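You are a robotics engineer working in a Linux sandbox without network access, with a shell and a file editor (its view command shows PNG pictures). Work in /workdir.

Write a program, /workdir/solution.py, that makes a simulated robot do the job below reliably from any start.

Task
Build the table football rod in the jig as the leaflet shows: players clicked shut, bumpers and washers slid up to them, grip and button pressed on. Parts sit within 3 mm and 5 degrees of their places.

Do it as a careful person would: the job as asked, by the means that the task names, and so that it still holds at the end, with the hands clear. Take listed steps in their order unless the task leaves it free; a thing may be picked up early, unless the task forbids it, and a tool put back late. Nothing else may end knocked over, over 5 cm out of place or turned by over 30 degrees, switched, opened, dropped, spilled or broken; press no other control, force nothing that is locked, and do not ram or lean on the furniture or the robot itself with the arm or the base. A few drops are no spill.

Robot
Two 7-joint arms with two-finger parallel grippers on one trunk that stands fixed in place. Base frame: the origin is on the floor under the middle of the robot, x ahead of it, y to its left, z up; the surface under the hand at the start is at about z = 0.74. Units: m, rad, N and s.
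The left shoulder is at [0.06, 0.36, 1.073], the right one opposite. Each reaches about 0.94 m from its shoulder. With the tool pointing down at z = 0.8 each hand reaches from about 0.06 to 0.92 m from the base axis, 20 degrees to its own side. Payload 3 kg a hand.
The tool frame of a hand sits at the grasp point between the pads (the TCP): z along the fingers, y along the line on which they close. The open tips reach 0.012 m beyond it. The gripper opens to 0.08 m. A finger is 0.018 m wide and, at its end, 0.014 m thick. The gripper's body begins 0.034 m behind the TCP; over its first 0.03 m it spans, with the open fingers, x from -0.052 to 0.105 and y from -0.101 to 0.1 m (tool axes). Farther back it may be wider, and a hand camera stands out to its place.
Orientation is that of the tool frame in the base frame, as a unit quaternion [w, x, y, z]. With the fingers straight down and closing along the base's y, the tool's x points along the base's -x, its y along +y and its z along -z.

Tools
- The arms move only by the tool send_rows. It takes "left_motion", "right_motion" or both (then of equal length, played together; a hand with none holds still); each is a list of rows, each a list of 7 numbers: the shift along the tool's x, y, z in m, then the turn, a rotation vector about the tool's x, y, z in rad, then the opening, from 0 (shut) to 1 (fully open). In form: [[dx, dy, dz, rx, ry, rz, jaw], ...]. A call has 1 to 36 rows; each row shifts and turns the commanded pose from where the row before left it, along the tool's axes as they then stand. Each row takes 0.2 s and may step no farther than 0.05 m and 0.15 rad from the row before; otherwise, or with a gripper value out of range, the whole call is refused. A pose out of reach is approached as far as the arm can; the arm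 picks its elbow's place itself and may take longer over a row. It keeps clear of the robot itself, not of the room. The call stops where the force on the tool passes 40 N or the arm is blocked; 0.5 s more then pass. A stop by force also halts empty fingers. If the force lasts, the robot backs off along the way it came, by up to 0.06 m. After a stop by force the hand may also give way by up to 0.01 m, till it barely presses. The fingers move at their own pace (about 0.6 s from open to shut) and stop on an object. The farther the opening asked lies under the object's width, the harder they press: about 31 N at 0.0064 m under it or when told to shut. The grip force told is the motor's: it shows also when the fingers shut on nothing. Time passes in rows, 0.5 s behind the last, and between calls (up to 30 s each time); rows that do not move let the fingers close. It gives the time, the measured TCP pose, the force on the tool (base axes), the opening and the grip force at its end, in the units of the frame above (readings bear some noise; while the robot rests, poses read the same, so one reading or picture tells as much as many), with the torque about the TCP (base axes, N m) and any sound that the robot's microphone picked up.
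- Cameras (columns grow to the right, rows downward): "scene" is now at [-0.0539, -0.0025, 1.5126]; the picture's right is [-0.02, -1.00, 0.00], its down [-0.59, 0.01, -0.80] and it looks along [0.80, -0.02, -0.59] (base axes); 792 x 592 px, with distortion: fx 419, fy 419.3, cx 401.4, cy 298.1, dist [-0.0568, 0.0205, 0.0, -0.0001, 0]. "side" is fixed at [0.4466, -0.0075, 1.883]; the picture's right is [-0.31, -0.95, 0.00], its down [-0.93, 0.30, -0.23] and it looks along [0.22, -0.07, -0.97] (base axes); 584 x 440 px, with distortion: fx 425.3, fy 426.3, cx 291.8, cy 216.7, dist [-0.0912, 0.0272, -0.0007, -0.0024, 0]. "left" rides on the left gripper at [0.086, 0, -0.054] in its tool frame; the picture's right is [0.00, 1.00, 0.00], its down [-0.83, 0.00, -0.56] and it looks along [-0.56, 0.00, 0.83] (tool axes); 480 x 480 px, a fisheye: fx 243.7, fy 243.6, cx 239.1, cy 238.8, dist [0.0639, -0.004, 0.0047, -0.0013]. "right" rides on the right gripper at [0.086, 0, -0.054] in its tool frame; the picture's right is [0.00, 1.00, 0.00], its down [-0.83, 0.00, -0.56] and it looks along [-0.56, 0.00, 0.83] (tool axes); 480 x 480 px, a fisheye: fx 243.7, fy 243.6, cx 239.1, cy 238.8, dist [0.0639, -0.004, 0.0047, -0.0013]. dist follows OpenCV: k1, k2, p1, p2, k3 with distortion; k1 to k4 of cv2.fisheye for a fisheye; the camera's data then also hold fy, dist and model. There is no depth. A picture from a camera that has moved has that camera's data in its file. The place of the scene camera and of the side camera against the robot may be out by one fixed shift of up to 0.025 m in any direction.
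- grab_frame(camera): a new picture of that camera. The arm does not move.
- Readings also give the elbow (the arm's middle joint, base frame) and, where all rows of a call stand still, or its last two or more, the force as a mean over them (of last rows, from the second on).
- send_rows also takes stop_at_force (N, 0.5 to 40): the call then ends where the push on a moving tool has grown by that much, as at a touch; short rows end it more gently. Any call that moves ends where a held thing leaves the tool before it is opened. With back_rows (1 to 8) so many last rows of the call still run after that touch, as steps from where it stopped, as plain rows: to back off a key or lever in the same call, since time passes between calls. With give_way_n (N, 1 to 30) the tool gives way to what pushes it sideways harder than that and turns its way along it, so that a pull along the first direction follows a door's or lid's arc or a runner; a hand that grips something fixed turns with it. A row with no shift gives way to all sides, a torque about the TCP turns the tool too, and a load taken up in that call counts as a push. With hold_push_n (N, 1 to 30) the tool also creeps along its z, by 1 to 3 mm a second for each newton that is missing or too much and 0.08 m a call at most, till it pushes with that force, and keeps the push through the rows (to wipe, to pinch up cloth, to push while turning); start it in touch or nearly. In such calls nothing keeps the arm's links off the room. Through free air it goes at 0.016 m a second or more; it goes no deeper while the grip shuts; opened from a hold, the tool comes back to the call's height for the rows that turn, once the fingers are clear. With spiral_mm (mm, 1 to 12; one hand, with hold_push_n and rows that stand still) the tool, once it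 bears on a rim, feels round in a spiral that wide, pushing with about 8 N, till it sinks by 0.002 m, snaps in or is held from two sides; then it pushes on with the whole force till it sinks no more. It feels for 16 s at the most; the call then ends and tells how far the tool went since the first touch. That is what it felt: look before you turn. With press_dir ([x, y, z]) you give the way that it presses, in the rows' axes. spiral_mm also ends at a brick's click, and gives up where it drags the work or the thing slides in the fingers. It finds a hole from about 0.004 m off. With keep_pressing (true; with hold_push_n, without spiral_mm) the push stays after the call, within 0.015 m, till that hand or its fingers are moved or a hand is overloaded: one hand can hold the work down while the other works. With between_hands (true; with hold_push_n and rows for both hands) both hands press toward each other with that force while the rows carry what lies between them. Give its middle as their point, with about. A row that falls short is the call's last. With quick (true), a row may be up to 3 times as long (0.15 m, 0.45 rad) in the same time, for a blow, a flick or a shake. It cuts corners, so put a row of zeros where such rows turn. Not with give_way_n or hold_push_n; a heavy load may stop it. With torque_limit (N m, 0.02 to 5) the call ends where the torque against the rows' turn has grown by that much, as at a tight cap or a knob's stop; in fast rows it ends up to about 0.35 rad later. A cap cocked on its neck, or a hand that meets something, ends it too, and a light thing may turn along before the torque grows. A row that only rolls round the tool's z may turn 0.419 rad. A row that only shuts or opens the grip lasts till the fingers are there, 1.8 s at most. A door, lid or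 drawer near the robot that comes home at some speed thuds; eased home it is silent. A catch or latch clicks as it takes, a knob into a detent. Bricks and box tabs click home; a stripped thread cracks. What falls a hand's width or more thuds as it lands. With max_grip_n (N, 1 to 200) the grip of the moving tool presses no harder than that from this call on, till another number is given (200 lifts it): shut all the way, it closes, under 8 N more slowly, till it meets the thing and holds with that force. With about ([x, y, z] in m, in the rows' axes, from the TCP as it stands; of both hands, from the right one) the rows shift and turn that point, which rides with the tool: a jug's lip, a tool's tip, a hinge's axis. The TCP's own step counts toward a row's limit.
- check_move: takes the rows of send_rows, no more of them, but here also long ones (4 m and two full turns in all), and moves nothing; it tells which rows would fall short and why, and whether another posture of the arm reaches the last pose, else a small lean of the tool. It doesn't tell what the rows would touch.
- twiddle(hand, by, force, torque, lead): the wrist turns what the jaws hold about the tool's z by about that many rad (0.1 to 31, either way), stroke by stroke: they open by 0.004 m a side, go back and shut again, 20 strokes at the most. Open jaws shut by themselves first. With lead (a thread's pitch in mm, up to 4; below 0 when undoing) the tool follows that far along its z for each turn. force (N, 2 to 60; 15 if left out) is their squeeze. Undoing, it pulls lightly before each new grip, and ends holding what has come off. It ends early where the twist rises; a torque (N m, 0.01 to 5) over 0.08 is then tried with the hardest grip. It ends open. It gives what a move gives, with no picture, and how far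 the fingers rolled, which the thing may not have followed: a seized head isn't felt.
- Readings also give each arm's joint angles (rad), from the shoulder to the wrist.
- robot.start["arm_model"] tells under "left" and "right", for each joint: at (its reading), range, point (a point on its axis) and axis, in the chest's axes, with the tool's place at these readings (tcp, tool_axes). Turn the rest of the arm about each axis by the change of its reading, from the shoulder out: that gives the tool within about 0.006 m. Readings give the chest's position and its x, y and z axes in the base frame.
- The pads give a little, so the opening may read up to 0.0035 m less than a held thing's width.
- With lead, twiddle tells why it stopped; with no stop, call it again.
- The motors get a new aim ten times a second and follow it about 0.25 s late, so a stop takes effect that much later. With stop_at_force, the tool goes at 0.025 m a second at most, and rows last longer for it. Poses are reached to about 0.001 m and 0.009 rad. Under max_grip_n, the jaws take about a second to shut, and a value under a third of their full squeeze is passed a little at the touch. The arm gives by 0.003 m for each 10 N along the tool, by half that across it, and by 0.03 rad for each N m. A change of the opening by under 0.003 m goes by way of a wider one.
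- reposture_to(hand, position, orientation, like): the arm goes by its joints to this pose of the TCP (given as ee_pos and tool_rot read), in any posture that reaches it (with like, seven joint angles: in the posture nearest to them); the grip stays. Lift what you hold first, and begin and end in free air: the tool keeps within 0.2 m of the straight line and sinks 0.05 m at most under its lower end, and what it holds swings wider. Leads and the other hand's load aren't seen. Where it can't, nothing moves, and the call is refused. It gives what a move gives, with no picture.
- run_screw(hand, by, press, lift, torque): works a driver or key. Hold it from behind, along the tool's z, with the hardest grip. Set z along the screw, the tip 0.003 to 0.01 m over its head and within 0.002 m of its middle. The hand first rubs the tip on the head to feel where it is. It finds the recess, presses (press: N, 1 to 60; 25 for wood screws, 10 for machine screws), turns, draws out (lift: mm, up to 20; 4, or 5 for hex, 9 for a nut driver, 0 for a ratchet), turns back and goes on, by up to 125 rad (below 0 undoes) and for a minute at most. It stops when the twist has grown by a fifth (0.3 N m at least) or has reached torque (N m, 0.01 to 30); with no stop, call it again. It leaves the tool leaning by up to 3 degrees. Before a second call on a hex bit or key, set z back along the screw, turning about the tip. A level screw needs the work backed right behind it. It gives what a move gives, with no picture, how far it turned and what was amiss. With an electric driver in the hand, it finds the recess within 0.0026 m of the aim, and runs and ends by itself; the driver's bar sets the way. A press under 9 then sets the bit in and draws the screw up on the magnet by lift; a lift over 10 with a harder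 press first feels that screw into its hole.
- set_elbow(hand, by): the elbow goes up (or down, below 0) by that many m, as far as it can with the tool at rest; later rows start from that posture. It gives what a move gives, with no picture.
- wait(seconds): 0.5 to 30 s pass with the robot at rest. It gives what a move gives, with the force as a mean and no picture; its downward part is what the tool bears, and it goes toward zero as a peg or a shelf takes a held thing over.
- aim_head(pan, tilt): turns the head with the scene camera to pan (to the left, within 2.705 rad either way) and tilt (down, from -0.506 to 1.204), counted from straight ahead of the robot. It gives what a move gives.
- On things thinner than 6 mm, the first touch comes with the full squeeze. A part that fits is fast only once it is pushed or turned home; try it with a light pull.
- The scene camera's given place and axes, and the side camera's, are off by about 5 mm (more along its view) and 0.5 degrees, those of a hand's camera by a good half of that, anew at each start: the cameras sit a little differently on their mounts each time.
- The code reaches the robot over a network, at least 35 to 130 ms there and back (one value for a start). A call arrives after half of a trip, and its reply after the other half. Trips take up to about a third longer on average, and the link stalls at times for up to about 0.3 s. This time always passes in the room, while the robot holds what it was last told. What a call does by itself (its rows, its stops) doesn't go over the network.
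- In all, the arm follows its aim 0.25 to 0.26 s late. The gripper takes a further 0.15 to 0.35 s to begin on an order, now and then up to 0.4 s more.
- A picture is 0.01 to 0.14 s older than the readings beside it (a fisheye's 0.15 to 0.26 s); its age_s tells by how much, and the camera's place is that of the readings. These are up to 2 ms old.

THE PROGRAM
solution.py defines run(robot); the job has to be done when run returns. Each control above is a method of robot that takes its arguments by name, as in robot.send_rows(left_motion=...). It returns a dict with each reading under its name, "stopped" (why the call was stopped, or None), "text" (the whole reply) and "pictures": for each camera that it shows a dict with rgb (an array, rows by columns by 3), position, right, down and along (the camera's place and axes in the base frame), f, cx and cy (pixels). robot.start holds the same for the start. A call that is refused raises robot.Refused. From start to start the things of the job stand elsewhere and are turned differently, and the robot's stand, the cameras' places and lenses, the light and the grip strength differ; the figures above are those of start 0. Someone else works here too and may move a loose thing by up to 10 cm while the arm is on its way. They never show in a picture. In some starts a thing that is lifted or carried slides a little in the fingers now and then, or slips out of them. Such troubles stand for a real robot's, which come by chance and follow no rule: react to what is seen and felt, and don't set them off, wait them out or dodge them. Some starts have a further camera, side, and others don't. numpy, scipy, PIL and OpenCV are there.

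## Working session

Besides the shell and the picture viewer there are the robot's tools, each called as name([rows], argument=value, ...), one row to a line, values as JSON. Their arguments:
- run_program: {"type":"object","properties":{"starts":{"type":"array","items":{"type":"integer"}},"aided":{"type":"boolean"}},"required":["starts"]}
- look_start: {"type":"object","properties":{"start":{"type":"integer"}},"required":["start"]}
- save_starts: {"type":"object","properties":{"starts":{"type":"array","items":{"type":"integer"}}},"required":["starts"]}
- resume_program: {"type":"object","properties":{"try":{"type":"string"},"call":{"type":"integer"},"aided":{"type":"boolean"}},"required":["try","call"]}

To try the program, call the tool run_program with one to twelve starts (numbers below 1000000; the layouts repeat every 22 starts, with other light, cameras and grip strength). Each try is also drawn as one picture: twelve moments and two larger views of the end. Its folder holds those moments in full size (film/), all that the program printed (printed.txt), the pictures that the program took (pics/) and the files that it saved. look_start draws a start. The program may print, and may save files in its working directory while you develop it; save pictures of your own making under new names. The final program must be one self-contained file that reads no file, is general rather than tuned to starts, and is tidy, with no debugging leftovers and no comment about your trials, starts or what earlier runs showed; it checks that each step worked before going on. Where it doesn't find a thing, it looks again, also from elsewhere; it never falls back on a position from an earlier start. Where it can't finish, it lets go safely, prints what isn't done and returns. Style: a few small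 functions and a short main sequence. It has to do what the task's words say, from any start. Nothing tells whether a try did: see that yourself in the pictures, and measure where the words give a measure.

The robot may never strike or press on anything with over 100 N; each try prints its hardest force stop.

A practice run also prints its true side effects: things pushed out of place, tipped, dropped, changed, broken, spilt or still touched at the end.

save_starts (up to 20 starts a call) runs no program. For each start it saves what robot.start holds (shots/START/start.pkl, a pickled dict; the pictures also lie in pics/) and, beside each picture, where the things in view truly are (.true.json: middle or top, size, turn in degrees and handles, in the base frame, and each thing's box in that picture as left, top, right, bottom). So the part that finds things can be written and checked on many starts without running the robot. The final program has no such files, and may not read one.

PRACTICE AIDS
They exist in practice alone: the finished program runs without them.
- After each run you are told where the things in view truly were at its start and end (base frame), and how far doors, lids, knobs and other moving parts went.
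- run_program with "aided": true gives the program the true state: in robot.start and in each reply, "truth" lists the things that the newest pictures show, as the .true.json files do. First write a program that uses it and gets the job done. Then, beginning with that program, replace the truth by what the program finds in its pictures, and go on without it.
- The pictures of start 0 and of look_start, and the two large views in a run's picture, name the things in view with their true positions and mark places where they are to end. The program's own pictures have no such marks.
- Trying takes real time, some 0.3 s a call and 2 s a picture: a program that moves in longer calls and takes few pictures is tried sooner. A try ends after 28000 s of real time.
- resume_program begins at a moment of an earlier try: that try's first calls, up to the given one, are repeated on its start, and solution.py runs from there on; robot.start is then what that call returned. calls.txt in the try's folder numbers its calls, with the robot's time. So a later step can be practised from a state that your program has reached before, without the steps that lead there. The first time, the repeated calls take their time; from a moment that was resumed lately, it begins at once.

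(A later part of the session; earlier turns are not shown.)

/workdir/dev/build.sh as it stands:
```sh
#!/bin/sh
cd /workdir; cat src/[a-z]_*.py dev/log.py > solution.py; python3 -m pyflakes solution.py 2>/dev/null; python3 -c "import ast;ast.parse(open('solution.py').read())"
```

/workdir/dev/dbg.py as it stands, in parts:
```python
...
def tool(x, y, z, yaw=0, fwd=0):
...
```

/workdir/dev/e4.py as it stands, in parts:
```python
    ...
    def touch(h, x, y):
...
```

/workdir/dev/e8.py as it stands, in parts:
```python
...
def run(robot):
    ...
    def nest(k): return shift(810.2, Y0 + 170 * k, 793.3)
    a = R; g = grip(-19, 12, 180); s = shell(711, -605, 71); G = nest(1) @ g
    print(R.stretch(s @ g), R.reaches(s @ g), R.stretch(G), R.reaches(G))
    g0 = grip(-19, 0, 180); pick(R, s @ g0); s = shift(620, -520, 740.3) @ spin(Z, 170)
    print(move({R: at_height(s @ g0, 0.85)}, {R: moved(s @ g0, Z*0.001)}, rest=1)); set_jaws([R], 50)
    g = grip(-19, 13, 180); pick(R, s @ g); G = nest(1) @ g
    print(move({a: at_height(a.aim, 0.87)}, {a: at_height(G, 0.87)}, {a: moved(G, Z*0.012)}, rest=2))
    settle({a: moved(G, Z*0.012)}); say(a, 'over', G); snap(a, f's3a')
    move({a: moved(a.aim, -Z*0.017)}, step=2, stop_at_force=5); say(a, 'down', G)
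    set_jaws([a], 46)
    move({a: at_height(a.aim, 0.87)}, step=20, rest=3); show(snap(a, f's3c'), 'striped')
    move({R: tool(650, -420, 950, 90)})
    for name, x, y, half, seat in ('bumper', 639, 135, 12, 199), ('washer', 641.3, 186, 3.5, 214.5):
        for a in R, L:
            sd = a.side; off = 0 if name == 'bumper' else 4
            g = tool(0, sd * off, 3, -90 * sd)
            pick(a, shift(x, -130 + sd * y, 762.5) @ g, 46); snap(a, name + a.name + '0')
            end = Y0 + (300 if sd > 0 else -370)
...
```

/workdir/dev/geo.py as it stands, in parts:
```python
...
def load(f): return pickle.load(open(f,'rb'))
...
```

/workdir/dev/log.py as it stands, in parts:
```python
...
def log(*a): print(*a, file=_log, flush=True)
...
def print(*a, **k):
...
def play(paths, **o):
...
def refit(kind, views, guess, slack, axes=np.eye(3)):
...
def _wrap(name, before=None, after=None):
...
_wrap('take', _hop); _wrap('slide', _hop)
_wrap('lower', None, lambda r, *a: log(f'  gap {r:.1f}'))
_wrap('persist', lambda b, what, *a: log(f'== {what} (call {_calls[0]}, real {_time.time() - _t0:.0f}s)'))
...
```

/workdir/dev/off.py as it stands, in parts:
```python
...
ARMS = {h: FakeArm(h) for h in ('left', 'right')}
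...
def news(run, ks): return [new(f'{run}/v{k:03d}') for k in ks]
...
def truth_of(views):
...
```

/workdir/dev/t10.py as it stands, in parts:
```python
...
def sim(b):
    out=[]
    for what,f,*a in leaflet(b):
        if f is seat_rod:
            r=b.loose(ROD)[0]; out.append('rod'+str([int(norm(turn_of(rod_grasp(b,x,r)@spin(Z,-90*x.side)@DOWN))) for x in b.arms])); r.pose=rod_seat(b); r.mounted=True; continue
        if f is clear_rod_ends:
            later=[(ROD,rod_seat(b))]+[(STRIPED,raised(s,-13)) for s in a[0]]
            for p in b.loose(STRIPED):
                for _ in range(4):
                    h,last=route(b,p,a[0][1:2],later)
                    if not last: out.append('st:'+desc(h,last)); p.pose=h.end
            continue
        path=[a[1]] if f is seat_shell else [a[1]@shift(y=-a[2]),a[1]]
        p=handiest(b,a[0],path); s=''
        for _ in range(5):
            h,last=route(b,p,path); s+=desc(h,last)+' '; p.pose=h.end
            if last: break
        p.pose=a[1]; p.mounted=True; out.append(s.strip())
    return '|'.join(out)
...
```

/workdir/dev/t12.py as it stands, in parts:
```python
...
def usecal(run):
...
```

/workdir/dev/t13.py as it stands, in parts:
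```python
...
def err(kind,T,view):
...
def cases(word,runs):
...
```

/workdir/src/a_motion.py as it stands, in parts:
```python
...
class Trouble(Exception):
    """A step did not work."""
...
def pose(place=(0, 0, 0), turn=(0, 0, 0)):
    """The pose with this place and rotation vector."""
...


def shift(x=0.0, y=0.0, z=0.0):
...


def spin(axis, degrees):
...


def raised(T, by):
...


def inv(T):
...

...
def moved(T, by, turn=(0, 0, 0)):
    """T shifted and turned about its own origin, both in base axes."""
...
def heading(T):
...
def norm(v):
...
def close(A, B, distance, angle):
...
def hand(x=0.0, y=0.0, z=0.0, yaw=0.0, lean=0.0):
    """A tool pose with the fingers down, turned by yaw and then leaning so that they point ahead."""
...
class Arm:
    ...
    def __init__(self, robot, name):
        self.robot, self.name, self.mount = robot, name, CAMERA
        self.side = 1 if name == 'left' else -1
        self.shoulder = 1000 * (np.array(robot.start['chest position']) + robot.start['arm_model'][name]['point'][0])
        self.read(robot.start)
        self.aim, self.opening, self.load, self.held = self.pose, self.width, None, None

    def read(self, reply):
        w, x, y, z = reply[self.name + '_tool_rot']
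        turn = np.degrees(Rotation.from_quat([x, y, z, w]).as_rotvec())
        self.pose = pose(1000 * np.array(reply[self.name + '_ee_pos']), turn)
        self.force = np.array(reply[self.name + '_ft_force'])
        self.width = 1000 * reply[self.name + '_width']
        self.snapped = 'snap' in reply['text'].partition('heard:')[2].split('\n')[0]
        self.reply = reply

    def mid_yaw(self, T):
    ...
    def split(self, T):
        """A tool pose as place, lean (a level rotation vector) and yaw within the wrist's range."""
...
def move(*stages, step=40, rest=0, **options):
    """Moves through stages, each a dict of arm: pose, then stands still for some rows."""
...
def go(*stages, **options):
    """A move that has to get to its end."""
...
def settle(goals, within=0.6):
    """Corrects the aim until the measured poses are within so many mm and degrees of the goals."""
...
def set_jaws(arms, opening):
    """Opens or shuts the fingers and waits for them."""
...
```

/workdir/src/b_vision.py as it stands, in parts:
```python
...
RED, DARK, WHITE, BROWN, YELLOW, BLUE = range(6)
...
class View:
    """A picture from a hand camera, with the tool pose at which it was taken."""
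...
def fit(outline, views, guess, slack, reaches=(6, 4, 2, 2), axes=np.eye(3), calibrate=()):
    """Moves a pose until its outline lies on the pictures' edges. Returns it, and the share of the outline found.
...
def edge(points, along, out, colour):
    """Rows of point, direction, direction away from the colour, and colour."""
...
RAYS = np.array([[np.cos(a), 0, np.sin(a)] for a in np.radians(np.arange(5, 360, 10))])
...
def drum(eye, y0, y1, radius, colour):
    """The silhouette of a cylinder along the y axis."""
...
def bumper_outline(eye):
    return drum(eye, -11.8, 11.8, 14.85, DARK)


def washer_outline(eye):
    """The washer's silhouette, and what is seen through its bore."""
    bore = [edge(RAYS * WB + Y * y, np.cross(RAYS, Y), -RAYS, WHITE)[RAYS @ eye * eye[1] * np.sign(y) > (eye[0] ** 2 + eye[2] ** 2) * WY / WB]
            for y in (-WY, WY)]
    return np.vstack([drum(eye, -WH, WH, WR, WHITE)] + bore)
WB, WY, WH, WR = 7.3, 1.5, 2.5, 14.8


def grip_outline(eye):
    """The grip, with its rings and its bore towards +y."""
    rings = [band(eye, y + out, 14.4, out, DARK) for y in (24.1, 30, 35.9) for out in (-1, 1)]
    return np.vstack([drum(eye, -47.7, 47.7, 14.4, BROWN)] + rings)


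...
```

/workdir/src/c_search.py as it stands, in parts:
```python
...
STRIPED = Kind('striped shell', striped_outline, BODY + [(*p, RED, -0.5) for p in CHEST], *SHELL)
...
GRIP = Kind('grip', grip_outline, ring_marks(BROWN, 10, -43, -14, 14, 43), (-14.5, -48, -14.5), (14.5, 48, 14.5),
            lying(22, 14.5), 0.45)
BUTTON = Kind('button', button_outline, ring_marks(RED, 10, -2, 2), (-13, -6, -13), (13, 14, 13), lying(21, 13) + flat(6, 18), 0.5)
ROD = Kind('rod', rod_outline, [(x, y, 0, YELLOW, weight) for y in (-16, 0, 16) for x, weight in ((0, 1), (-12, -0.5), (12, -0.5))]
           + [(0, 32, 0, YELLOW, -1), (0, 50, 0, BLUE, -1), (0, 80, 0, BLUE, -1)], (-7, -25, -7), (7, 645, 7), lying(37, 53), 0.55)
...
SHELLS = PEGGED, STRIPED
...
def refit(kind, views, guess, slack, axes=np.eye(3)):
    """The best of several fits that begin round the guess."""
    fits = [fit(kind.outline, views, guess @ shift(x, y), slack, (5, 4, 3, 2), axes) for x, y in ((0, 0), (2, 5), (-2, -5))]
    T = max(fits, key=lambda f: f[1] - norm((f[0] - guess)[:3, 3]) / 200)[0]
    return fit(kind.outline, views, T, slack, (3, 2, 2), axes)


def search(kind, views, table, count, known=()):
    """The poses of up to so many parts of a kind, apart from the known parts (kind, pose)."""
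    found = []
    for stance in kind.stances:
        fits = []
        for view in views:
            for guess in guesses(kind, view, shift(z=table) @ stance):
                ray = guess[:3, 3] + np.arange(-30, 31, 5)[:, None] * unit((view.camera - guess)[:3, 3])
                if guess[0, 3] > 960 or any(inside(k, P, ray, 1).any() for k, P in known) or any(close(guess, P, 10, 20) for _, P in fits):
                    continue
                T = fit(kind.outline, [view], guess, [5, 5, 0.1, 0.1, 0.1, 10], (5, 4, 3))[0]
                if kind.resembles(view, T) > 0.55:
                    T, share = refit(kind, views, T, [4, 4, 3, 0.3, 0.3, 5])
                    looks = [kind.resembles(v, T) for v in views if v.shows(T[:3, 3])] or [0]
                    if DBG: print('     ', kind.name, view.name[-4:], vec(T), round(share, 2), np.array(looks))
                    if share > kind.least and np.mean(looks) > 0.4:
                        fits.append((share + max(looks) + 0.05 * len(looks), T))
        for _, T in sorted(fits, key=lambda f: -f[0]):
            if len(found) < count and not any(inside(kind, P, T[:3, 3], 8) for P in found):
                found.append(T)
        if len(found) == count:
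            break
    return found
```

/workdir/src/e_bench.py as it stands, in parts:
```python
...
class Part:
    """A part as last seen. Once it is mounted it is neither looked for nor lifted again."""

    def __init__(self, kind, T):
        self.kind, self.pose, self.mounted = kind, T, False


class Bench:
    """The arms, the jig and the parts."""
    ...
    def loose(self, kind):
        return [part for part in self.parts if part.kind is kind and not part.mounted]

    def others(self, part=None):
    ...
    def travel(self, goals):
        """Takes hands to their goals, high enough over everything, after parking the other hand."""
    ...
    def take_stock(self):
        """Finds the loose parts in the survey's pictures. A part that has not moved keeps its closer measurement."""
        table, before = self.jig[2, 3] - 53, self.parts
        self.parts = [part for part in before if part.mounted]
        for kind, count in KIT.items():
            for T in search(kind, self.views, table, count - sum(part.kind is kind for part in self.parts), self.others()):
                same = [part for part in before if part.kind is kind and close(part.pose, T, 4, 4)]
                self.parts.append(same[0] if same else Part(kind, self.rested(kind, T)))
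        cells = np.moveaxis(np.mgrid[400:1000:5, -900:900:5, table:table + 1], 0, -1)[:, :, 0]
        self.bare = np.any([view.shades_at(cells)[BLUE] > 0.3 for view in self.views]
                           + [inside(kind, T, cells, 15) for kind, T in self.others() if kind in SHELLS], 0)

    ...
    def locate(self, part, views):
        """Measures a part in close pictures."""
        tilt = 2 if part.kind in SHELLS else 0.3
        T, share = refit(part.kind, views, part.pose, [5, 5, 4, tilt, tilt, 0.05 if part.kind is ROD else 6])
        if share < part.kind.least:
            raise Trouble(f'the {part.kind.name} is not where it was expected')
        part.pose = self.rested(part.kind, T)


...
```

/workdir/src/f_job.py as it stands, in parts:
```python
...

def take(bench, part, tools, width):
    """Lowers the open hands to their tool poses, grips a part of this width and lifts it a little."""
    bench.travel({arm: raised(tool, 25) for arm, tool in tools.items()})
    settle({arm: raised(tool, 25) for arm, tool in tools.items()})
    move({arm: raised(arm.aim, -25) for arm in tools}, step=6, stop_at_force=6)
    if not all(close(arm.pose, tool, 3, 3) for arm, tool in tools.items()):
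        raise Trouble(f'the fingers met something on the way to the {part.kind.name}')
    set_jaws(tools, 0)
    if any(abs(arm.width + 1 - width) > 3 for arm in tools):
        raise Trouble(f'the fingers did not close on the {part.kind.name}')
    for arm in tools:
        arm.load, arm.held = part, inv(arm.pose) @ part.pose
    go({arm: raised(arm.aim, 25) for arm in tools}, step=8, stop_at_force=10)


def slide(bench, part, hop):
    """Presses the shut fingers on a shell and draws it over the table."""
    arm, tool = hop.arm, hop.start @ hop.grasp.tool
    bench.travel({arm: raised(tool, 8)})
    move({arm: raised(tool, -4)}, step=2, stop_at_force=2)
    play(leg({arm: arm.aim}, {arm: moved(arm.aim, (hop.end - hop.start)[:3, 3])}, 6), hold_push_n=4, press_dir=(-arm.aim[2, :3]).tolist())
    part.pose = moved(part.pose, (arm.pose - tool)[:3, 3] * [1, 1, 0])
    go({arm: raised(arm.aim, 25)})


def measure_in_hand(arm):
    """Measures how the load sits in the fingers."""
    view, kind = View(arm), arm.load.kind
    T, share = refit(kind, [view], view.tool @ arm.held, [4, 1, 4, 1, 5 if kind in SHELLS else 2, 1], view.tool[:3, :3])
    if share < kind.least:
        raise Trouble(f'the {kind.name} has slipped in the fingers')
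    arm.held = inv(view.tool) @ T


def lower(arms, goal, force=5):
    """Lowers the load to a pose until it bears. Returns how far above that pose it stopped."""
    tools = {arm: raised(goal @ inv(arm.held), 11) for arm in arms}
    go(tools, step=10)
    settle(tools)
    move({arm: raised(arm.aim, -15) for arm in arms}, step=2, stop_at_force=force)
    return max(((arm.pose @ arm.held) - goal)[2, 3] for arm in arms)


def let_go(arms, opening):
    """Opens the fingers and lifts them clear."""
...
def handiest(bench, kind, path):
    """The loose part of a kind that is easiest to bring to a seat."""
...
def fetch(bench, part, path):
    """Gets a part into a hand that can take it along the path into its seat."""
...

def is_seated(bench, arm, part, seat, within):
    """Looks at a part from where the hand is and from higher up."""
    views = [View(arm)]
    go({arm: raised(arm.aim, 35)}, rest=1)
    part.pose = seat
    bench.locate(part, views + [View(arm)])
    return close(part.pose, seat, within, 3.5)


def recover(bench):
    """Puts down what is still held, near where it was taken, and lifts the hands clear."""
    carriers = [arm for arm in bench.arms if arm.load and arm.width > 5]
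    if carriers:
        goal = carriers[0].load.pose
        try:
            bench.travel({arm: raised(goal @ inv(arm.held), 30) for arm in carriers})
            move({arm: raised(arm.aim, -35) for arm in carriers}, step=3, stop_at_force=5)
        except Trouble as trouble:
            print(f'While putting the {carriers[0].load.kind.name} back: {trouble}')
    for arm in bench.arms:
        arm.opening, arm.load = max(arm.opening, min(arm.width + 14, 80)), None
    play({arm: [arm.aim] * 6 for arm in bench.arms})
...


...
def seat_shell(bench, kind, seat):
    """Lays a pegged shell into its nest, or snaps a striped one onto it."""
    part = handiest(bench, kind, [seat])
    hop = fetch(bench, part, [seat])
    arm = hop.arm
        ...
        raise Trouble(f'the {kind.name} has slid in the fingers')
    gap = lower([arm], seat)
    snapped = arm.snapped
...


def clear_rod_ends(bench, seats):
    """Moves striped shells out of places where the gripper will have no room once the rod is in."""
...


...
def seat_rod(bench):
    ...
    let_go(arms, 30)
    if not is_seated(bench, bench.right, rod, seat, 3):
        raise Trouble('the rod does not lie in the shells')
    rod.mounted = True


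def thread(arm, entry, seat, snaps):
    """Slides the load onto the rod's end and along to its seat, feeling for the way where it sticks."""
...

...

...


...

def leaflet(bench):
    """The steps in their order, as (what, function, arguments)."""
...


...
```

View /tmp/a.png

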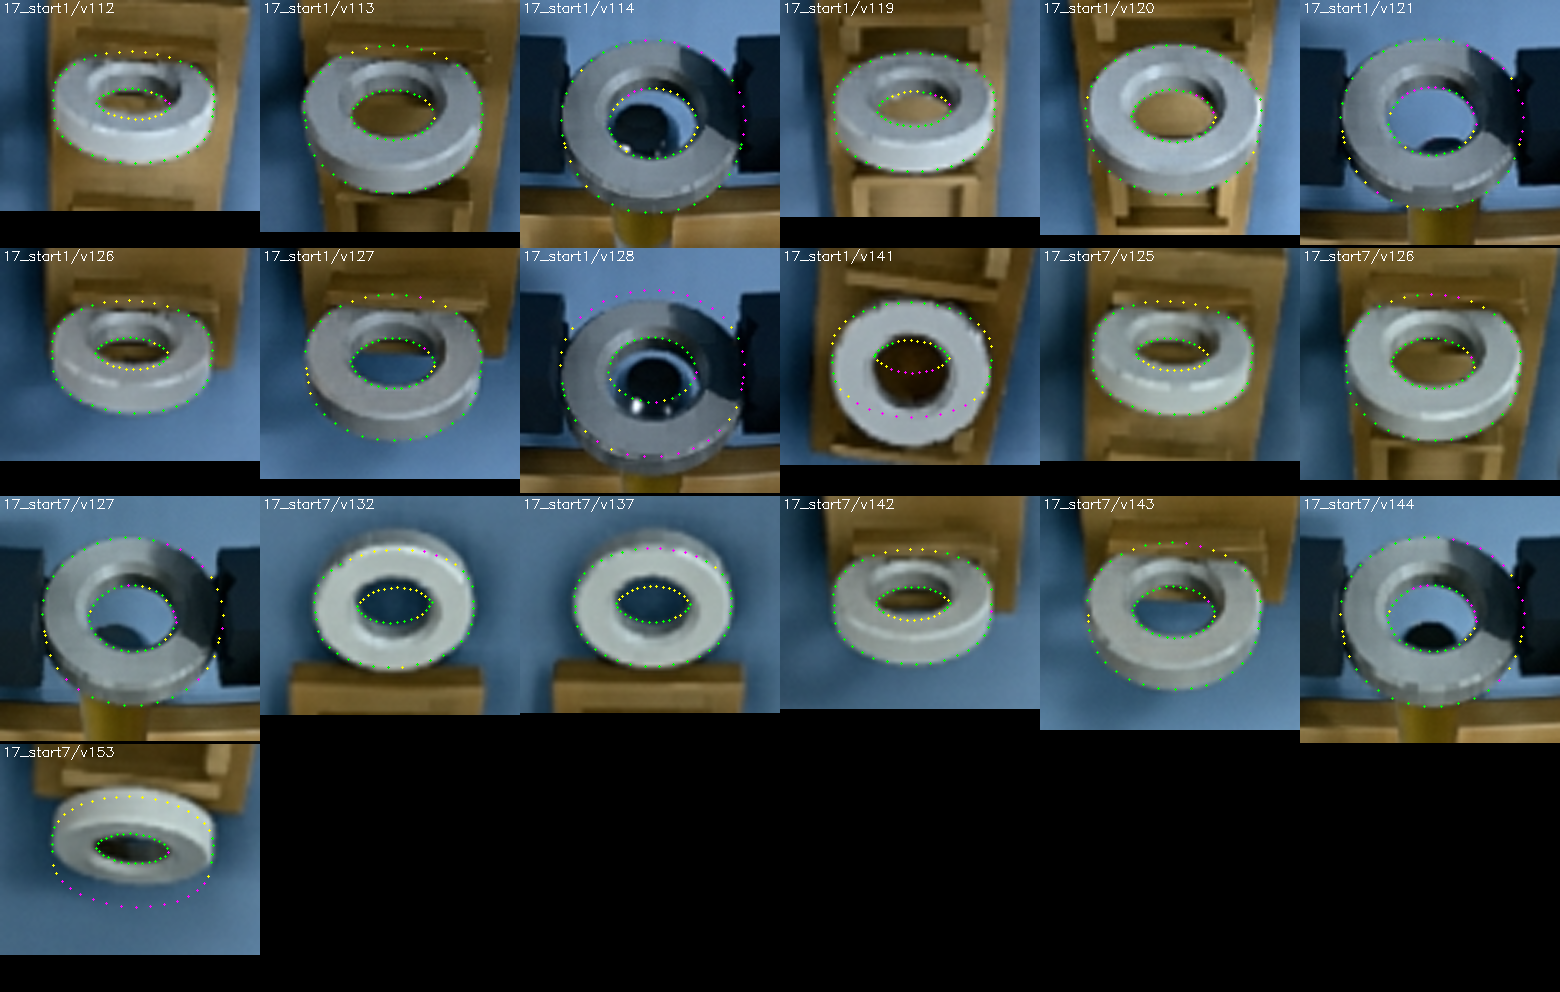

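```bash
cd /workdir; grep -B9 "fingers met" runs/017_start1/log.txt | cut -c1-200; grep -B8 -A6 "40 N\|passed\|blocked" runs/017_start7/log.txt | cut -c1-330; grep -B3 -A3 "not where it was" runs/017_start7/log.txt | cut -c1-200 | head -20; grep -h "fit stripe" runs/017_start*/log.txt | awk '{print $3,$4,$5}' | grep -o "q[01]\.[0-9]*" | sort | uniq -c | head -12 | tr '\n' ' '
```

```text
  fit pegged ['v024'] q0.83 [ 812.2 -129.   816.2] d [-0.1  0.9  0.3 -0.1 -0.4 -0.3] err [ 0.2  0.  -0.6] -0.1 tilt 1
   c88 t170 r [ 797.9 -130.4  793.8] w33.1 F [0.1 2.5 0.4] {'stop_a': 5} STOP 
  gap -0.0
  fit pegged ['v025', 'v026'] q0.93 [ 809.5 -130.4  786.1] d [-0.9 -0.7 -0.3  1.   0.2 -0.3] err [-0.5 -0.3 -0.3] -0.3 tilt 0
== left pegged shell (call 93, real 317s)
  fit pegged ['v027'] q0.97 [837.  217.  746.6] d [-1.1  0.5  0.2 -0.1 -0.3 -0.2] err [-0.   0.7  0.1] 0.1 tilt 0
  fit pegged ['v027', 'v028'] q0.90 [837.  216.9 746.3] d [ 0.  -0.1 -0.2 -0.5 -0.2  0. ] err [-0.   0.5 -0.4] 0.1 tilt 0
  hop left last cost 4.8 open 50 [ 840.  231.  755.  -12.    2.    0. -100.] -> [796.  40. 795.  -0. -12.   0.   0.]
   c103 t191 l [839.1 227.8 755.1] w50.1 F [ 0.7 -0.2  1.3] {'stop_a': 6}  
## left pegged shell: the fingers met something on the way to the pegged shell
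== right striped shell (call 175, real 555s)
  fit stripe ['v043'] q0.96 [ 601.5 -502.7  746.9] d [ 0.   0.7 -0.2  0.6  0.4 -0.1] err [-0.3  0.2  1. ] -0.3 tilt 0
  fit stripe ['v043', 'v044'] q0.96 [ 601.4 -503.   746.6] d [-0.1 -0.4 -0.5  0.4  0.4 -0. ] err [-0.4 -0.2  0.7] -0.3 tilt 0
  hop right last cost 0.0 open 50 [ 608. -485.  754.   -0.    0.    0. -108.] -> [ 791. -350.  807.    0.    0.   -0.   -0.]
   c184 t323 r [ 608.3 -483.7  752.3] w50.3 F [0.7 0.4 1.5] {'stop_a': 6}  
   c186 t327 r [ 608.3 -484.4  777.4] w33.2 F [ 0.7 -0.2 -0.3] {'stop_a': 10}  
  fit stripe ['v045'] q0.57 [ 810.6 -349.2  829.9] d [ 0.1  0.6 -0.3  0.1 -0.5 -0.1] err [ 0.6 -0.2  0.7] 0.1 tilt 0
## right striped shell: the striped shell has slipped in the fingers
   c190 t340 r [ 607.  -483.   752.3] w33.2 F [-0.4  0.1 -0.5] {'stop_a': 5} stopped in row 12 (right hand): the force on the tool passed its limit at 40 N (the readings are from after the stop); the commanded pose is now the measured one 
  search stripe v046 4 3 / 3 [ 601. -501.  747. -108.] [ 716. -540.  745.  170.] [ 723. -640.  746.  174.]
  search grip v046 4 1 / 1 [ 642. -151.  763.   -0.]
  search bumper v046 4 2 / 2 [639. -45. 762.   0.] [ 639. -315.  763.  178.]
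  search washer v046 4 2 / 2 [642.   6. 762.  -0.] [ 642. -366.  763.    1.]
  search button v046 4 1 / 1 [ 641. -253.  761.   -2.]
  fit stripe ['v050'] q0.96 [ 600.8 -501.4  747. ] d [-0.6  1.7 -0.1  0.6  0.4  0.1] err [-0.   0.4  0.2] -0.3 tilt 0
== middle striped shell (call 340, real 1465s)
  fit stripe ['v099'] q1.00 [ 722.2 -640.2  746.5] d [-0.7  1.5 -0.6 -0.2 -0.4  0. ] err [0.  0.2 0.6] -0.5 tilt 0
  fit stripe ['v099', 'v100'] q0.52 [ 722.2 -640.2  746.4] d [ 0.  -0.  -0.6 -0.4 -0.5  0. ] err [ 82.  -28.8   0.6] -4.4 tilt 0
## middle striped shell: the striped shell is not where it was expected
  search stripe v101 4 2 / 2 [ 716. -541.  745.  170.] [ 641. -614.  745.  178.]
  search grip v101 4 1 / 1 [ 643. -151.  763.   -1.]
  search bumper v101 4 2 / 2 [639. -45. 762. 178.] [ 639. -316.  762.  177.]
--
  search washer v149 4 2 / 2 [ 639. -396.  749.   10.] [641.  23. 752.   3.]
  search button v149 4 1 / 1 [ 642. -253.  760.    4.]
  fit washer ['v153'] q0.48 [640.   23.2 751.4] d [-0.6  0.1 -0.8 -0.  -0.  -1.3] err [ 0.  -2.8  0.4]  tilt 33
## right washer: the washer is not where it was expected
## Not done: right washer, left washer, grip, button
      1 q0.52       1 q0.53       5 q0.55       5 q0.57       5 q0.59       1 q0.60       1 q0.61       1 q0.63       2 q0.64       1 q0.71       1 q0.73       1 q0.76 
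```

```bash
cd /workdir; python - <<'EOF'
s=open('src/b_vision.py').read()
old=s[s.index('def washer_outline'):s.index('def grip_outline')]
new='''def washer_outline(eye):
    """The washer's silhouette, and the gap that is seen through its bore."""
    bore = [edge(RAYS * 7.15 + Y * y, np.cross(RAYS, Y), -RAYS, WHITE)[RAYS @ eye * eye[1] * y > (eye[0] ** 2 + eye[2] ** 2) / 2]
            for y in (-1.9, 1.9)]
    return np.vstack([drum(eye, -2.7, 2.7, 14.8, WHITE)] + bore)


'''
s=s.replace(old,new).replace("drum(eye, -11.8, 11.8, 14.85, DARK)","drum(eye, -11.65, 11.65, 14.75, DARK)")
open('src/b_vision.py','w').write(s)
EOF
cat > /tmp/t.py <<'EOF'
exec(open('/workdir/dev/t13.py').read().split("if __name__=='__main__':\n    ims")[0])
runs=['017_start1','017_start7','017_start21']
for word in 'washer','bumper','striped','pegged':
    R={}
    for run,kind,vs,guess,slack,axes,T0,q0,ctx in cases(word,runs):
        if ctx=='hand':
            guess=vs[0].tool@(lambda H:shift(y=-H[1,3])@H)(inv(vs[0].tool)@guess)
            if kind not in SHELLS: slack=[1.5,.5,4,1,2,1]
        T,q=refit(kind,vs,guess,slack,axes); e=err(kind,T,vs[-1])
        if norm(e)<8: R.setdefault(ctx+str(len(vs)),[]).append(np.r_[q0,q,e])
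    for k,v in R.items(): v=np.array(v); print(word,k,len(v),'q min',v[:,:2].min(0),'mean',v.mean(0),'sd',v[:,2:].std(0))
EOF
python /tmp/t.py
```

```text
washer table1 9 q min [0.43 0.32] mean [ 0.61  0.71 -0.09 -0.88  2.43] sd [0.45 0.55 1.63]
washer table2 5 q min [0.55 0.83] mean [ 0.62  0.86 -0.03 -0.1   0.33] sd [0.42 0.18 0.47]
washer hand1 5 q min [0.25 0.39] mean [ 0.35  0.48 -0.05  0.94 -1.23] sd [0.23 1.04 0.98]
bumper table1 4 q min [0.85 0.85] mean [ 0.87  0.87 -0.27  0.13 -1.71] sd [0.15 0.94 0.64]
bumper table2 4 q min [0.75 0.83] mean [ 0.8   0.84 -0.31  0.19 -0.53] sd [0.15 0.38 0.45]
bumper hand1 4 q min [0.63 0.63] mean [ 0.69  0.69  0.2  -0.07 -0.4 ] sd [0.21 0.74 0.49]
bumper seat2 4 q min [0.8  0.81] mean [ 0.81  0.81 -0.4   0.32  0.19] sd [0.18 0.28 0.38]
striped table1 26 q min [0.89 0.89] mean [ 0.97  0.97  0.11  0.1  -0.45] sd [0.4  0.35 0.89]
striped table2 25 q min [0.63 0.63] mean [ 0.93  0.93  0.06  0.06 -0.48] sd [0.42 0.31 0.77]
striped hand1 24 q min [0.53 0.57] mean [ 0.62  0.64  0.25  0.03 -0.17] sd [0.41 0.31 0.54]
striped seat2 6 q min [0.73 0.73] mean [ 0.82  0.82  0.1   0.07 -1.05] sd [0.81 0.51 0.82]
pegged table1 15 q min [0.96 0.96] mean [0.99 0.99 0.06 0.17 0.01] sd [0.29 0.46 0.42]
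pegged table2 15 q min [0.9 0.9] mean [0.98 0.98 0.01 0.17 0.06] sd [0.32 0.46 0.39]
pegged hand1 14 q min [0.76 0.78] mean [ 0.83  0.85 -0.22  0.1  -0.14] sd [0.42 0.36 0.38]
pegged seat2 9 q min [0.83 0.83] mean [ 0.89  0.89 -0.69  0.06  0.29] sd [0.39 0.25 0.39]
```

```bash
cd /workdir; cat > /tmp/t.py <<'EOF'
exec(open('/workdir/dev/t13.py').read().split("if __name__=='__main__':\n    ims")[0])
runs=['017_start1','017_start7']
rng=np.random.default_rng(0)
def refit2(kind,views,guess,slack,axes=np.eye(3),R=(10,7,5,3),starts=None):
    S=[moved(guess,axes@(s*np.array(slack[:3]))) for s in starts]
    fits=[fit(kind.outline,views,g,slack,R,axes) for g in S]
    T=max(fits,key=lambda f:f[1]-norm((f[0]-guess)[:3,3])/200)[0]
    return fit(kind.outline,views,T,slack,(3,2,2),axes)
st3=np.array([[0,0,0],[0,1,1],[0,-1,-1.]]); st5=np.array([[0,0,0],[0,1,1],[0,-1,-1.],[1,0,0],[-1,0,0]])
for word in 'washer','bumper','striped','pegged':
    out={}
    for run,kind,vs,guess,slack,axes,T0,q0,ctx in list(cases(word,runs)):
        usecal(run)
        if ctx!='hand' or len(out.get('a',[]))>=24: continue
        guess=vs[0].tool@(lambda H:shift(y=-H[1,3])@H)(inv(vs[0].tool)@guess)
        slack=[4,.5,4,1,5,1] if kind in SHELLS else [1.5,.5,4,1,2,1]
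        ref=refit(kind,vs,guess,slack,axes)[0]
        for k in range(4):
            D=pose(rng.uniform(-1,1,3)*([6,0,6] if kind in SHELLS else [1.5,0,6]),rng.uniform(-1,1,3)*[0,10 if kind in SHELLS else 4,0])
            g=vs[0].tool@D@inv(vs[0].tool)@ref
            for n,f in (('a',lambda:refit(kind,vs,g,slack,axes)),('b',lambda:refit2(kind,vs,g,slack,axes,(5,4,3,2),st5)),('c',lambda:refit2(kind,vs,g,slack,axes,(10,7,5,3),st3)),('d',lambda:refit2(kind,vs,g,slack,axes,(10,7,5,3),st5))):
                T,q=f(); out.setdefault(n,[]).append((norm((T-ref)[:3,3]),q))
    print(word,{n:(int((np.array(v)[:,0]<1.5).sum()),len(v),np.array(v)[:,1][np.array(v)[:,0]>=2.5].round(2).tolist()) for n,v in out.items()})
EOF
python /tmp/t.py
```

```text
washer {'a': (13, 20, [0.4, 0.47, 0.54, 0.56, 0.53, 0.51]), 'b': (15, 20, [0.53, 0.56, 0.56]), 'c': (15, 20, [0.47, 0.53, 0.39, 0.57]), 'd': (13, 20, [0.47, 0.53, 0.53, 0.54])}
bumper {'a': (14, 16, []), 'b': (13, 16, []), 'c': (13, 16, []), 'd': (13, 16, [])}
striped {'a': (18, 24, [0.27, 0.49, 0.3, 0.3, 0.43, 0.39]), 'b': (24, 24, []), 'c': (22, 24, [0.43, 0.43]), 'd': (24, 24, [])}
pegged {'a': (14, 24, [0.51, 0.66, 0.31, 0.4, 0.59, 0.42, 0.42, 0.32]), 'b': (21, 24, [0.59]), 'c': (18, 24, [0.66, 0.59, 0.39]), 'd': (22, 24, [0.39])}
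```

```bash
cd /workdir; python - <<'EOF'
s=open('src/c_search.py').read()
s=s.replace("""    fits = [fit(kind.outline, views, guess @ shift(x, y), slack, (5, 4, 3, 2), axes) for x, y in ((0, 0), (2, 5), (-2, -5))]
""","""    offsets = [0 * Z] + [sign * slack[k] * axes[:, k] for k in range(3) for sign in (-1, 1) if slack[k] > 3]
    fits = [fit(kind.outline, views, moved(guess, offset), slack, (5, 4, 3, 2), axes) for offset in offsets]
""")
s=s.replace("refit(kind, views, T, [4, 4, 3, 0.3, 0.3, 5])","refit(kind, views, T, [3, 5, 3, 0.3, 0.3, 5], spin(Z, heading(T))[:3, :3])")
open('src/c_search.py','w').write(s)
EOF
cat dev/t6.py; cat dev/lay.py; cat > dev/t14.py <<'EOF'
# offline survey test on logged runs: python t14.py run:first_view[:count] ...
exec(open('/workdir/dev/t13.py').read().split("if __name__=='__main__':\n    ims")[0])
import time
for a in sys.argv[1:]:
    run,k,*n=a.split(':'); J=usecal(run); views=news(run,range(int(k),int(k)+int(n[0] if n else 4))); t=time.time()
    b=Bench.__new__(Bench); b.arms=b.right,b.left=ARMS['right'],ARMS['left']; b.jig=J; b.parts=[]; b.views=views
    b.take_stock()
    views[-1].truth=truth_of(views)
    print(a,len(b.parts),round(time.time()-t),' '.join(f'{p.kind.name[:2]}{norm(err(p.kind,p.pose,views[-1])):.1f}' for p in b.parts))
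EOF
python dev/t14.py 017_start1:0 017_start7:0 017_start21:0 016_start7:0
```

```text
exec(open('/workdir/dev/off.py').read())
import time
for s in map(int,sys.argv[2:]):
    J=loadcal(s); vs=news(f'014_start{s}',range(4)); known=[]; tr=truth_of(vs); print(s)
    for kind,n in (PEGGED,3),(STRIPED,3),(ROD,1),(GRIP,1),(BUMPER,2),(WASHER,2),(BUTTON,1):
        DBG=kind.name in sys.argv[1]
        t=time.time(); F=search(kind,vs[:4],J[2,3]-53,n,known); known+=[(kind,T) for T in F]; out=[]
        for T in F:
            c=apply(T,(kind.low+kind.high)/2); m=min([t for t in tr if kind.name.split()[0] in t['name']],key=lambda t:norm(np.array(t['centre'])*1000-c))
            e=c-np.array(m['centre'])*1000; e[2]+=2.5*(kind is PEGGED); h=wrap(heading(T)-(m['yaw']+90 if 'shell' in kind.name else 0))
            out.append(f"{np.round(e,1)} {h:.0f}" if norm(e)>3 or abs(h)>3 else 'ok')
        print('  ',kind.name,round(time.time()-t,1),*out,end='\n' if DBG else '')
    print()
import json
KN={'pegged':PEGGED,'striped':STRIPED,'rubber':BUMPER,'nylon':WASHER,'wooden':GRIP,'end':BUTTON,'steel':ROD}
def layout(n):
    th={}
    for f in glob.glob(f'/workdir/shots/{n}/pics/*.true.json'):
        for t in json.load(open(f))['things']: th[(t['name'],tuple(t['centre']))]=t
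    parts=[]
    for t in th.values():
        k=KN.get(t['name'].split()[0]); c=np.array(t['centre'])*1000
        if k is None: continue
        if k is ROD: J=shift(810.2,c[1],793.3)
        parts.append((k,shell_pose(t) if k in (PEGGED,STRIPED) else pose(c)@shift(y={ROD:-310,BUTTON:-4}.get(k,0))))
    return J,parts
017_start1:0 13 10 pe1.1 pe1.0 pe1.0 st0.7 st1.0 st0.8 ro1.6 gr1.2 bu1.5 bu0.7 wa1.5 wa1.1 bu0.9
017_start7:0 13 10 pe1.3 pe1.0 pe1.3 st1.8 st1.2 st1.8 ro2.2 gr1.9 bu0.1 bu1.0 wa0.7 wa1.4 bu0.9
017_start21:0 13 10 pe1.1 pe0.7 pe1.0 st1.5 st1.1 st2.0 ro2.2 gr2.6 bu1.0 bu1.0 wa1.3 wa1.9 bu1.1
016_start7:0 13 10 pe1.1 pe0.9 pe1.0 st1.9 st1.2 st1.7 ro2.1 gr2.1 bu0.5 bu1.0 wa0.8 wa1.1 bu0.9
```

```bash
cd /workdir; python - <<'EOF'
def rep(f,*pairs):
    s=open(f).read()
    for a,b in pairs:
        assert a in s,(f,a); s=s.replace(a,b)
    open(f,'w').write(s)
open('dev/rep.py','w').write('''def rep(f,*pairs):
    s=open('/workdir/'+f).read()
    for a,b in pairs:
        assert s.count(a)==1,(f,a,s.count(a)); s=s.replace(a,b)
    open('/workdir/'+f,'w').write(s)
def between(f,a,b):
    s=open('/workdir/'+f).read(); i=s.index(a); return s[i:s.index(b,i)] if b else s[i:]
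''')
exec(open('dev/rep.py').read())
rep('src/a_motion.py',
 ("        self.snapped = 'snap' in reply['text'].partition('heard:')[2].split('\\n')[0]\n","        self.snapped |= 'snap' in reply['text'].partition('heard:')[2].split('\\n')[0]\n"),
 ("        self.read(robot.start)\n        self.aim, self.opening, self.load, self.held = self.pose, self.width, None, None\n",
  "        self.load, self.held, self.snapped = None, None, False\n        self.read(robot.start)\n        self.aim, self.opening = self.pose, self.width\n"))
rep('src/e_bench.py',
 ('''Once it is mounted it is neither looked for nor lifted again."""''','''Once it is mounted it has a seat, and is neither searched for nor lifted again."""'''),
 ("self.kind, self.pose, self.mounted = kind, T, False","self.kind, self.pose, self.seat = kind, T, None"),
 ("part.kind is kind and not part.mounted]\n","part.kind is kind and part.seat is None]\n\n    def mounted_at(self, seat):\n        return next((part for part in self.parts if part.seat is seat), None)\n"),
 ("[part for part in before if part.mounted]","[part for part in before if part.seat is not None]"),
 ("""        if share < part.kind.least:
            raise Trouble(f'the {part.kind.name} is not where""","""        if min(share, 1.3 * fit(part.kind.outline, views[-1:], T, [0.1] * 6, (2,))[1]) < part.kind.least:
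            raise Trouble(f'the {part.kind.name} is not where"""))
F='src/f_job.py'
rep(F,
 (between(F,'def take(','def slide('),'''def take(bench, part, tools, width):
    """Lowers the open hands to their tool poses, grips a part of this width and lifts it a little."""
    above = {arm: raised(tool, 25) for arm, tool in tools.items()}
    bench.travel(above)
    settle(above)
    move({arm: raised(arm.aim, -25) for arm in tools}, step=4, stop_at_force=6)
    if any((arm.pose - tool)[2, 3] > 3.5 for arm, tool in tools.items()):
        raise Trouble(f'the fingers met something on the way to the {part.kind.name}')
    set_jaws(tools, 0)
    if any(abs(arm.width + 1 - width) > 3 for arm in tools):
        raise Trouble(f'the fingers did not close on the {part.kind.name}')
    for arm, tool in tools.items():
        centred = shift(y=-(inv(arm.pose) @ tool)[1, 3])
        arm.load, arm.held, arm.snapped = part, centred @ inv(arm.pose) @ part.pose, False
    go({arm: raised(arm.aim, 25) for arm in tools}, step=8, stop_at_force=20)


'''),
 (between(F,'def measure_in_hand(','def lower('),'''def measure_in_hand(arm):
    """Measures how the load sits in the fingers. A round part that shows poorly is left to the sense of touch."""
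    view, kind = View(arm), arm.load.kind
    slack = [4, 0.5, 4, 1, 5, 1] if kind in SHELLS or kind is ROD else [1.5, 0.5, 4, 1, 2, 1]
    T, share = refit(kind, [view], view.tool @ arm.held, slack, view.tool[:3, :3])
    if share > 0.75 * kind.least:
        arm.held = inv(view.tool) @ T
    elif kind in SHELLS:
        raise Trouble(f'the {kind.name} has slipped in the fingers')


'''),
 (between(F,'def is_seated(','def recover('),'''def inspect(bench, arm, part, seat):
    """Looks at a part in its seat from where the hand is and from higher up."""
    views = [View(arm)]
    go({arm: raised(arm.aim, 35)}, rest=1)
    part.pose = seat
    bench.locate(part, views + [View(arm)])


'''),
 ("step=3, stop_at_force=5)\n        except","step=2, stop_at_force=5)\n        except"),
 (between(F,'    gap = lower([arm], seat)','def clear_rod_ends'),'''    if lower([arm], seat) > 2 or kind is STRIPED and not arm.snapped:
        play({arm: [arm.aim] * 3}, hold_push_n=10 if kind is STRIPED else 4, spiral_mm=3, press_dir=(-arm.aim[2, :3]).tolist())
    part.seat = seat if arm.snapped else None
    let_go([arm], hop.grasp.opening)
    inspect(bench, arm, part, seat)
    if not close(part.pose, seat, 3, 3.5) or kind is STRIPED and not arm.snapped:
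        raise Trouble(f'the {kind.name} has not gone home')
    part.seat = seat


'''),
 ("    part = handiest(bench, kind, [seat])\n","    if bench.mounted_at(seat):\n        return\n    part = handiest(bench, kind, [seat])\n"),
 ("""    if not is_seated(bench, bench.right, rod, seat, 3):
        raise Trouble('the rod does not lie in the shells')
    rod.mounted = True
""","""    inspect(bench, bench.right, rod, seat)
    if not close(rod.pose, seat, 3, 3):
        raise Trouble('the rod does not lie in the shells')
    rod.seat = seat
"""),
 (between(F,'def thread(','def leaflet('),'''def thread(arm, entry, seat):
    """Slides the load over the rod's end and on to its seat, feeling for the way where it sticks. Returns how far it got."""
    way, snaps = seat[:3, 1], arm.load.kind in (GRIP, BUTTON)
    length, got = (seat - entry)[:3, 3] @ way, [0.0]

    def arrived():
        got.append((arm.pose @ arm.held - entry)[:3, 3] @ way)
        return arm.snapped or arm.width < 5 or got[-1] > length - 3 and not snaps

    settle({arm: entry @ inv(arm.held)})
    while len(got) < 5 or got[-1] > got[-5] + 3:
        move({arm: moved(arm.aim, way * (length + 5 * snaps - got[-1]))}, step=4, stop_at_force=5)
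        if arrived():
            break
        play({arm: [arm.aim] * 3}, hold_push_n=10 if snaps else 6, spiral_mm=5, press_dir=(way @ arm.aim[:3, :3]).tolist())
        if arrived():
            break
    return got[-1]


def put_on(bench, kind, entry, seat):
    """Fetches a round part and threads it onto the rod. Returns it, and the arm that has just let go of it."""
    part = handiest(bench, kind, [entry, seat])
    hop = fetch(bench, part, [entry, seat])
    arm, rolled = hop.arm, inv(seat) @ hop.end
    for _ in range(3):
        bench.travel({arm: entry @ rolled @ inv(arm.held)})
        measure_in_hand(arm)
        got = thread(arm, entry @ rolled, hop.end)
        if arm.snapped or got > 14:
            part.seat = seat
            let_go([arm], 46)
            return part
        go({arm: moved(arm.aim, -got * seat[:3, 1])}, step=4, stop_at_force=15)
    raise Trouble(f'the {kind.name} does not go onto the rod')


def fork(bench, part, T):
    """The arm and the tool pose at which the fingers, forked round the rod, touch the back of a round part at pose T."""
    tool = T @ shift(y=part.kind.low[1] - 9.5) @ hand(0, 0, 4, 90)
    return bench.right if T[1, 1] > 0 else bench.left, tool


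def push_home(bench, part, beyond, force):
    """Pushes a round part along the rod from behind, until it bears or is so far beyond its seat."""
    behind = min((inv(part.seat) @ part.pose)[1, 3], 0) - 7
    arm, start = fork(bench, part, part.seat @ shift(y=behind))
    arm.opening = 10 if part.kind is BUTTON else 19
    bench.travel({arm: raised(start, 25)})
    settle({arm: raised(start, 25)})
    go({arm: raised(arm.aim, -25)}, step=5, stop_at_force=5)
    move({arm: moved(arm.aim, (beyond - behind) * part.seat[:3, 1])}, step=3, stop_at_force=force)
    go({arm: moved(arm.aim, -5 * part.seat[:3, 1])}, step=5)
    let_go([arm], 46)
    return arm


def seat_round(bench, kind, seat, lead):
    """Puts a bumper, a washer, the grip or the button on from a place lead mm before its seat, and sees it home."""
    part = bench.mounted_at(seat) or put_on(bench, kind, seat @ shift(y=-lead), seat)
    arm, tool = fork(bench, part, seat)
    if kind in (GRIP, BUTTON) and not arm.snapped or (inv(seat) @ part.pose)[1, 3] < -3:
        push_home(bench, part, 6, 20 if kind in (GRIP, BUTTON) else 4)
    for _ in range(3):
        bench.travel({arm: raised(tool, 25)})
        inspect(bench, arm, part, seat)
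        if close(part.pose, seat, 4, 5) and (inv(seat) @ part.pose)[1, 3] > -1.5:
            return
        push_home(bench, part, 1, 20 if kind in (GRIP, BUTTON) else 4)
    raise Trouble(f'the {kind.name} has not gone home')


'''))
rep('dev/log.py',("_wrap('lower',","_wrap('thread', None, lambda r, a, e, s: log(f'  got {r:.1f} of {norm((s - e)[:3, 3]):.1f}'))\n_wrap('lower',"))
rep('dev/t10.py',("r.mounted=True","r.seat=r.pose"),("p.mounted=True","p.seat=a[1]"))
EOF
sh dev/build.sh; grep -n "mounted" src/*.py | grep -v mounted_at
```

```text
src/e_bench.py:8:    """A part as last seen. Once it is mounted it has a seat, and is neither searched for nor lifted again."""
```

run_program(starts=[2,9,14], aided=true)

```text
start 2: the program ran to its end; ended at 542 s after 294 calls; force stops 0; side effects: none; picture: runs/018_start2/film.png
truly, at the start (base frame, m): steel rod middle [0.905, -0.13, 0.777], turned 90.0 degrees; pegged player shell middle [0.755, 0.308, 0.749], turned -121.0 degrees; pegged player shell middle [0.818, 0.18, 0.749], turned 39.0 degrees; pegged player shell middle [0.636, 0.201, 0.749], turned 114.0 degrees; rubber bumper middle [0.639, 0.005, 0.763], turned 0.0 degrees; nylon washer middle [0.641, 0.056, 0.763], turned -180.0 degrees; rubber bumper middle [0.639, -0.265, 0.763], turned 0.0 degrees; nylon washer middle [0.642, -0.316, 0.763], turned -180.0 degrees; striped player shell middle [0.641, -0.568, 0.746], turned 122.0 degrees; striped player shell middle [0.635, -0.415, 0.746], turned 110.0 degrees; striped player shell middle [0.863, -0.47, 0.746], turned 0.0 degrees; wooden grip middle [0.641, -0.1, 0.762], turned 180.0 degrees; end button middle [0.641, -0.199, 0.761], turned 134.0 degrees
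truly, at the end (base frame, m): steel rod middle [0.81, -0.164, 0.793], turned 75.0 degrees; pegged player shell middle [0.788, -0.129, 0.789], turned -89.0 degrees; pegged player shell middle [0.788, 0.041, 0.789], turned -90.0 degrees; pegged player shell middle [0.787, -0.3, 0.789], turned -90.0 degrees; rubber bumper middle [0.639, 0.005, 0.763], turned 0.0 degrees; nylon washer middle [0.641, 0.056, 0.763], turned -180.0 degrees; rubber bumper middle [0.639, -0.265, 0.763], turned 0.0 degrees; nylon washer middle [0.642, -0.316, 0.763], turned -180.0 degrees; striped player shell middle [0.788, 0.041, 0.8], turned -90.0 degrees; striped player shell middle [0.788, -0.129, 0.8], turned -90.0 degrees; striped player shell middle [0.787, -0.3, 0.8], turned -90.0 degrees; wooden grip middle [0.641, -0.1, 0.762], turned 180.0 degrees; end button middle [0.641, -0.199, 0.761], turned 134.0 degrees; floor fan vanes middle [0.45, 0.764, 0.99], turned to 0.0 degrees (shut 0.0, open 180.0)
truly, parts that move: floor fan vanes turns from 0 (shut) to 180 (open) degrees: 0 at the start, 0 to 0 on the way, 0 at the end
right bumper: there is no room to handle the bumper
right bumper: there is no room to handle the bumper
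right bumper: there is no room to handle the bumper
right bumper: there is no room to handle the bumper
right bumper: there is no room to handle the bumper
right bumper: there is no room to handle the bumper
Not done: right bumper, left bumper, right washer, left washer, grip, button

start 9: the program ran to its end; ended at 516 s after 316 calls; force stops 0; side effects: none; picture: runs/018_start9/film.png
truly, at the start (base frame, m): steel rod middle [0.905, 0.07, 0.777], turned 90.0 degrees; pegged player shell middle [0.642, 0.355, 0.749], turned 176.0 degrees; pegged player shell middle [0.756, 0.527, 0.749], turned -90.0 degrees; pegged player shell middle [0.786, 0.399, 0.749], turned -117.0 degrees; rubber bumper middle [0.639, 0.205, 0.763], turned 0.0 degrees; nylon washer middle [0.641, 0.256, 0.763], turned -180.0 degrees; rubber bumper middle [0.639, -0.065, 0.763], turned 0.0 degrees; nylon washer middle [0.641, -0.116, 0.763], turned -180.0 degrees; striped player shell middle [0.611, -0.205, 0.746], turned -100.0 degrees; striped player shell middle [0.806, -0.285, 0.746], turned -177.0 degrees; striped player shell middle [0.627, -0.379, 0.746], turned 158.0 degrees; wooden grip middle [0.641, 0.1, 0.762], turned 180.0 degrees; end button middle [0.641, 0.001, 0.761], turned 134.0 degrees
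truly, at the end (base frame, m): steel rod middle [0.905, 0.07, 0.777], turned 90.0 degrees; pegged player shell middle [0.695, 0.402, 0.749], turned -178.0 degrees; pegged player shell middle [0.756, 0.527, 0.749], turned -90.0 degrees; pegged player shell middle [0.842, 0.455, 0.749], turned -118.0 degrees; rubber bumper middle [0.639, 0.205, 0.763], turned 0.0 degrees; nylon washer middle [0.641, 0.256, 0.763], turned 180.0 degrees; rubber bumper middle [0.639, -0.065, 0.763], turned 0.0 degrees; nylon washer middle [0.641, -0.116, 0.763], turned -180.0 degrees; striped player shell middle [0.611, -0.205, 0.746], turned -100.0 degrees; striped player shell middle [0.806, -0.285, 0.746], turned -177.0 degrees; striped player shell middle [0.627, -0.379, 0.746], turned 158.0 degrees; wooden grip middle [0.641, 0.1, 0.762], turned 180.0 degrees; end button middle [0.641, 0.001, 0.761], turned 134.0 degrees
right pegged shell: the pegged shell cannot be gripped properly
right pegged shell: the pegged shell cannot be gripped properly
right pegged shell: the pegged shell cannot be gripped properly
right pegged shell: the pegged shell cannot be gripped properly
right pegged shell: the pegged shell cannot be gripped properly
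right pegged shell: the pegged shell cannot be gripped properly
Not done: right pegged shell, middle pegged shell, left pegged shell, room for the rod, rod, right striped shell, middle striped shell, left striped shell, right bumper, left bumper, right washer, left washer, grip, button

start 14: the program ran to its end; ended at 525 s after 286 calls; force stops 0; side effects: none; picture: runs/018_start14/film.png
truly, at the start (base frame, m): steel rod middle [0.905, -0.18, 0.777], turned 90.0 degrees; pegged player shell middle [0.871, 0.162, 0.749], turned -65.0 degrees; pegged player shell middle [0.67, 0.215, 0.749], turned -101.0 degrees; pegged player shell middle [0.68, 0.113, 0.749], turned -81.0 degrees; rubber bumper middle [0.639, -0.045, 0.763], turned 0.0 degrees; nylon washer middle [0.641, 0.006, 0.763], turned -180.0 degrees; rubber bumper middle [0.639, -0.315, 0.763], turned 0.0 degrees; nylon washer middle [0.642, -0.366, 0.763], turned -180.0 degrees; striped player shell middle [0.682, -0.612, 0.746], turned -94.0 degrees; striped player shell middle [0.687, -0.49, 0.746], turned -137.0 degrees; striped player shell middle [0.832, -0.498, 0.746], turned -171.0 degrees; wooden grip middle [0.641, -0.15, 0.762], turned 180.0 degrees; end button middle [0.641, -0.249, 0.761], turned 134.0 degrees
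truly, at the end (base frame, m): steel rod middle [0.81, -0.215, 0.793], turned 73.0 degrees; pegged player shell middle [0.787, -0.01, 0.789], turned -90.0 degrees; pegged player shell middle [0.787, -0.18, 0.789], turned -90.0 degrees; pegged player shell middle [0.788, -0.35, 0.789], turned -90.0 degrees; rubber bumper middle [0.639, -0.045, 0.763], turned 0.0 degrees; nylon washer middle [0.641, 0.006, 0.763], turned -180.0 degrees; rubber bumper middle [0.639, -0.315, 0.763], turned 0.0 degrees; nylon washer middle [0.642, -0.366, 0.763], turned -180.0 degrees; striped player shell middle [0.787, -0.011, 0.8], turned -90.0 degrees; striped player shell middle [0.788, -0.351, 0.8], turned -90.0 degrees; striped player shell middle [0.787, -0.18, 0.8], turned -90.0 degrees; wooden grip middle [0.641, -0.15, 0.762], turned 180.0 degrees; end button middle [0.641, -0.249, 0.761], turned 134.0 degrees; floor fan vanes middle [0.45, 0.714, 0.99], turned to 0.0 degrees (shut 0.0, open 180.0)
truly, parts that move: floor fan vanes turns from 0 (shut) to 180 (open) degrees: 0 at the start, 0 to 0 on the way, 0 at the end
right bumper: there is no room to handle the bumper
right bumper: there is no room to handle the bumper
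right bumper: there is no room to handle the bumper
right bumper: there is no room to handle the bumper
right bumper: there is no room to handle the bumper
right bumper: there is no room to handle the bumper
Not done: right bumper, left bumper, right washer, left washer, grip, button
```

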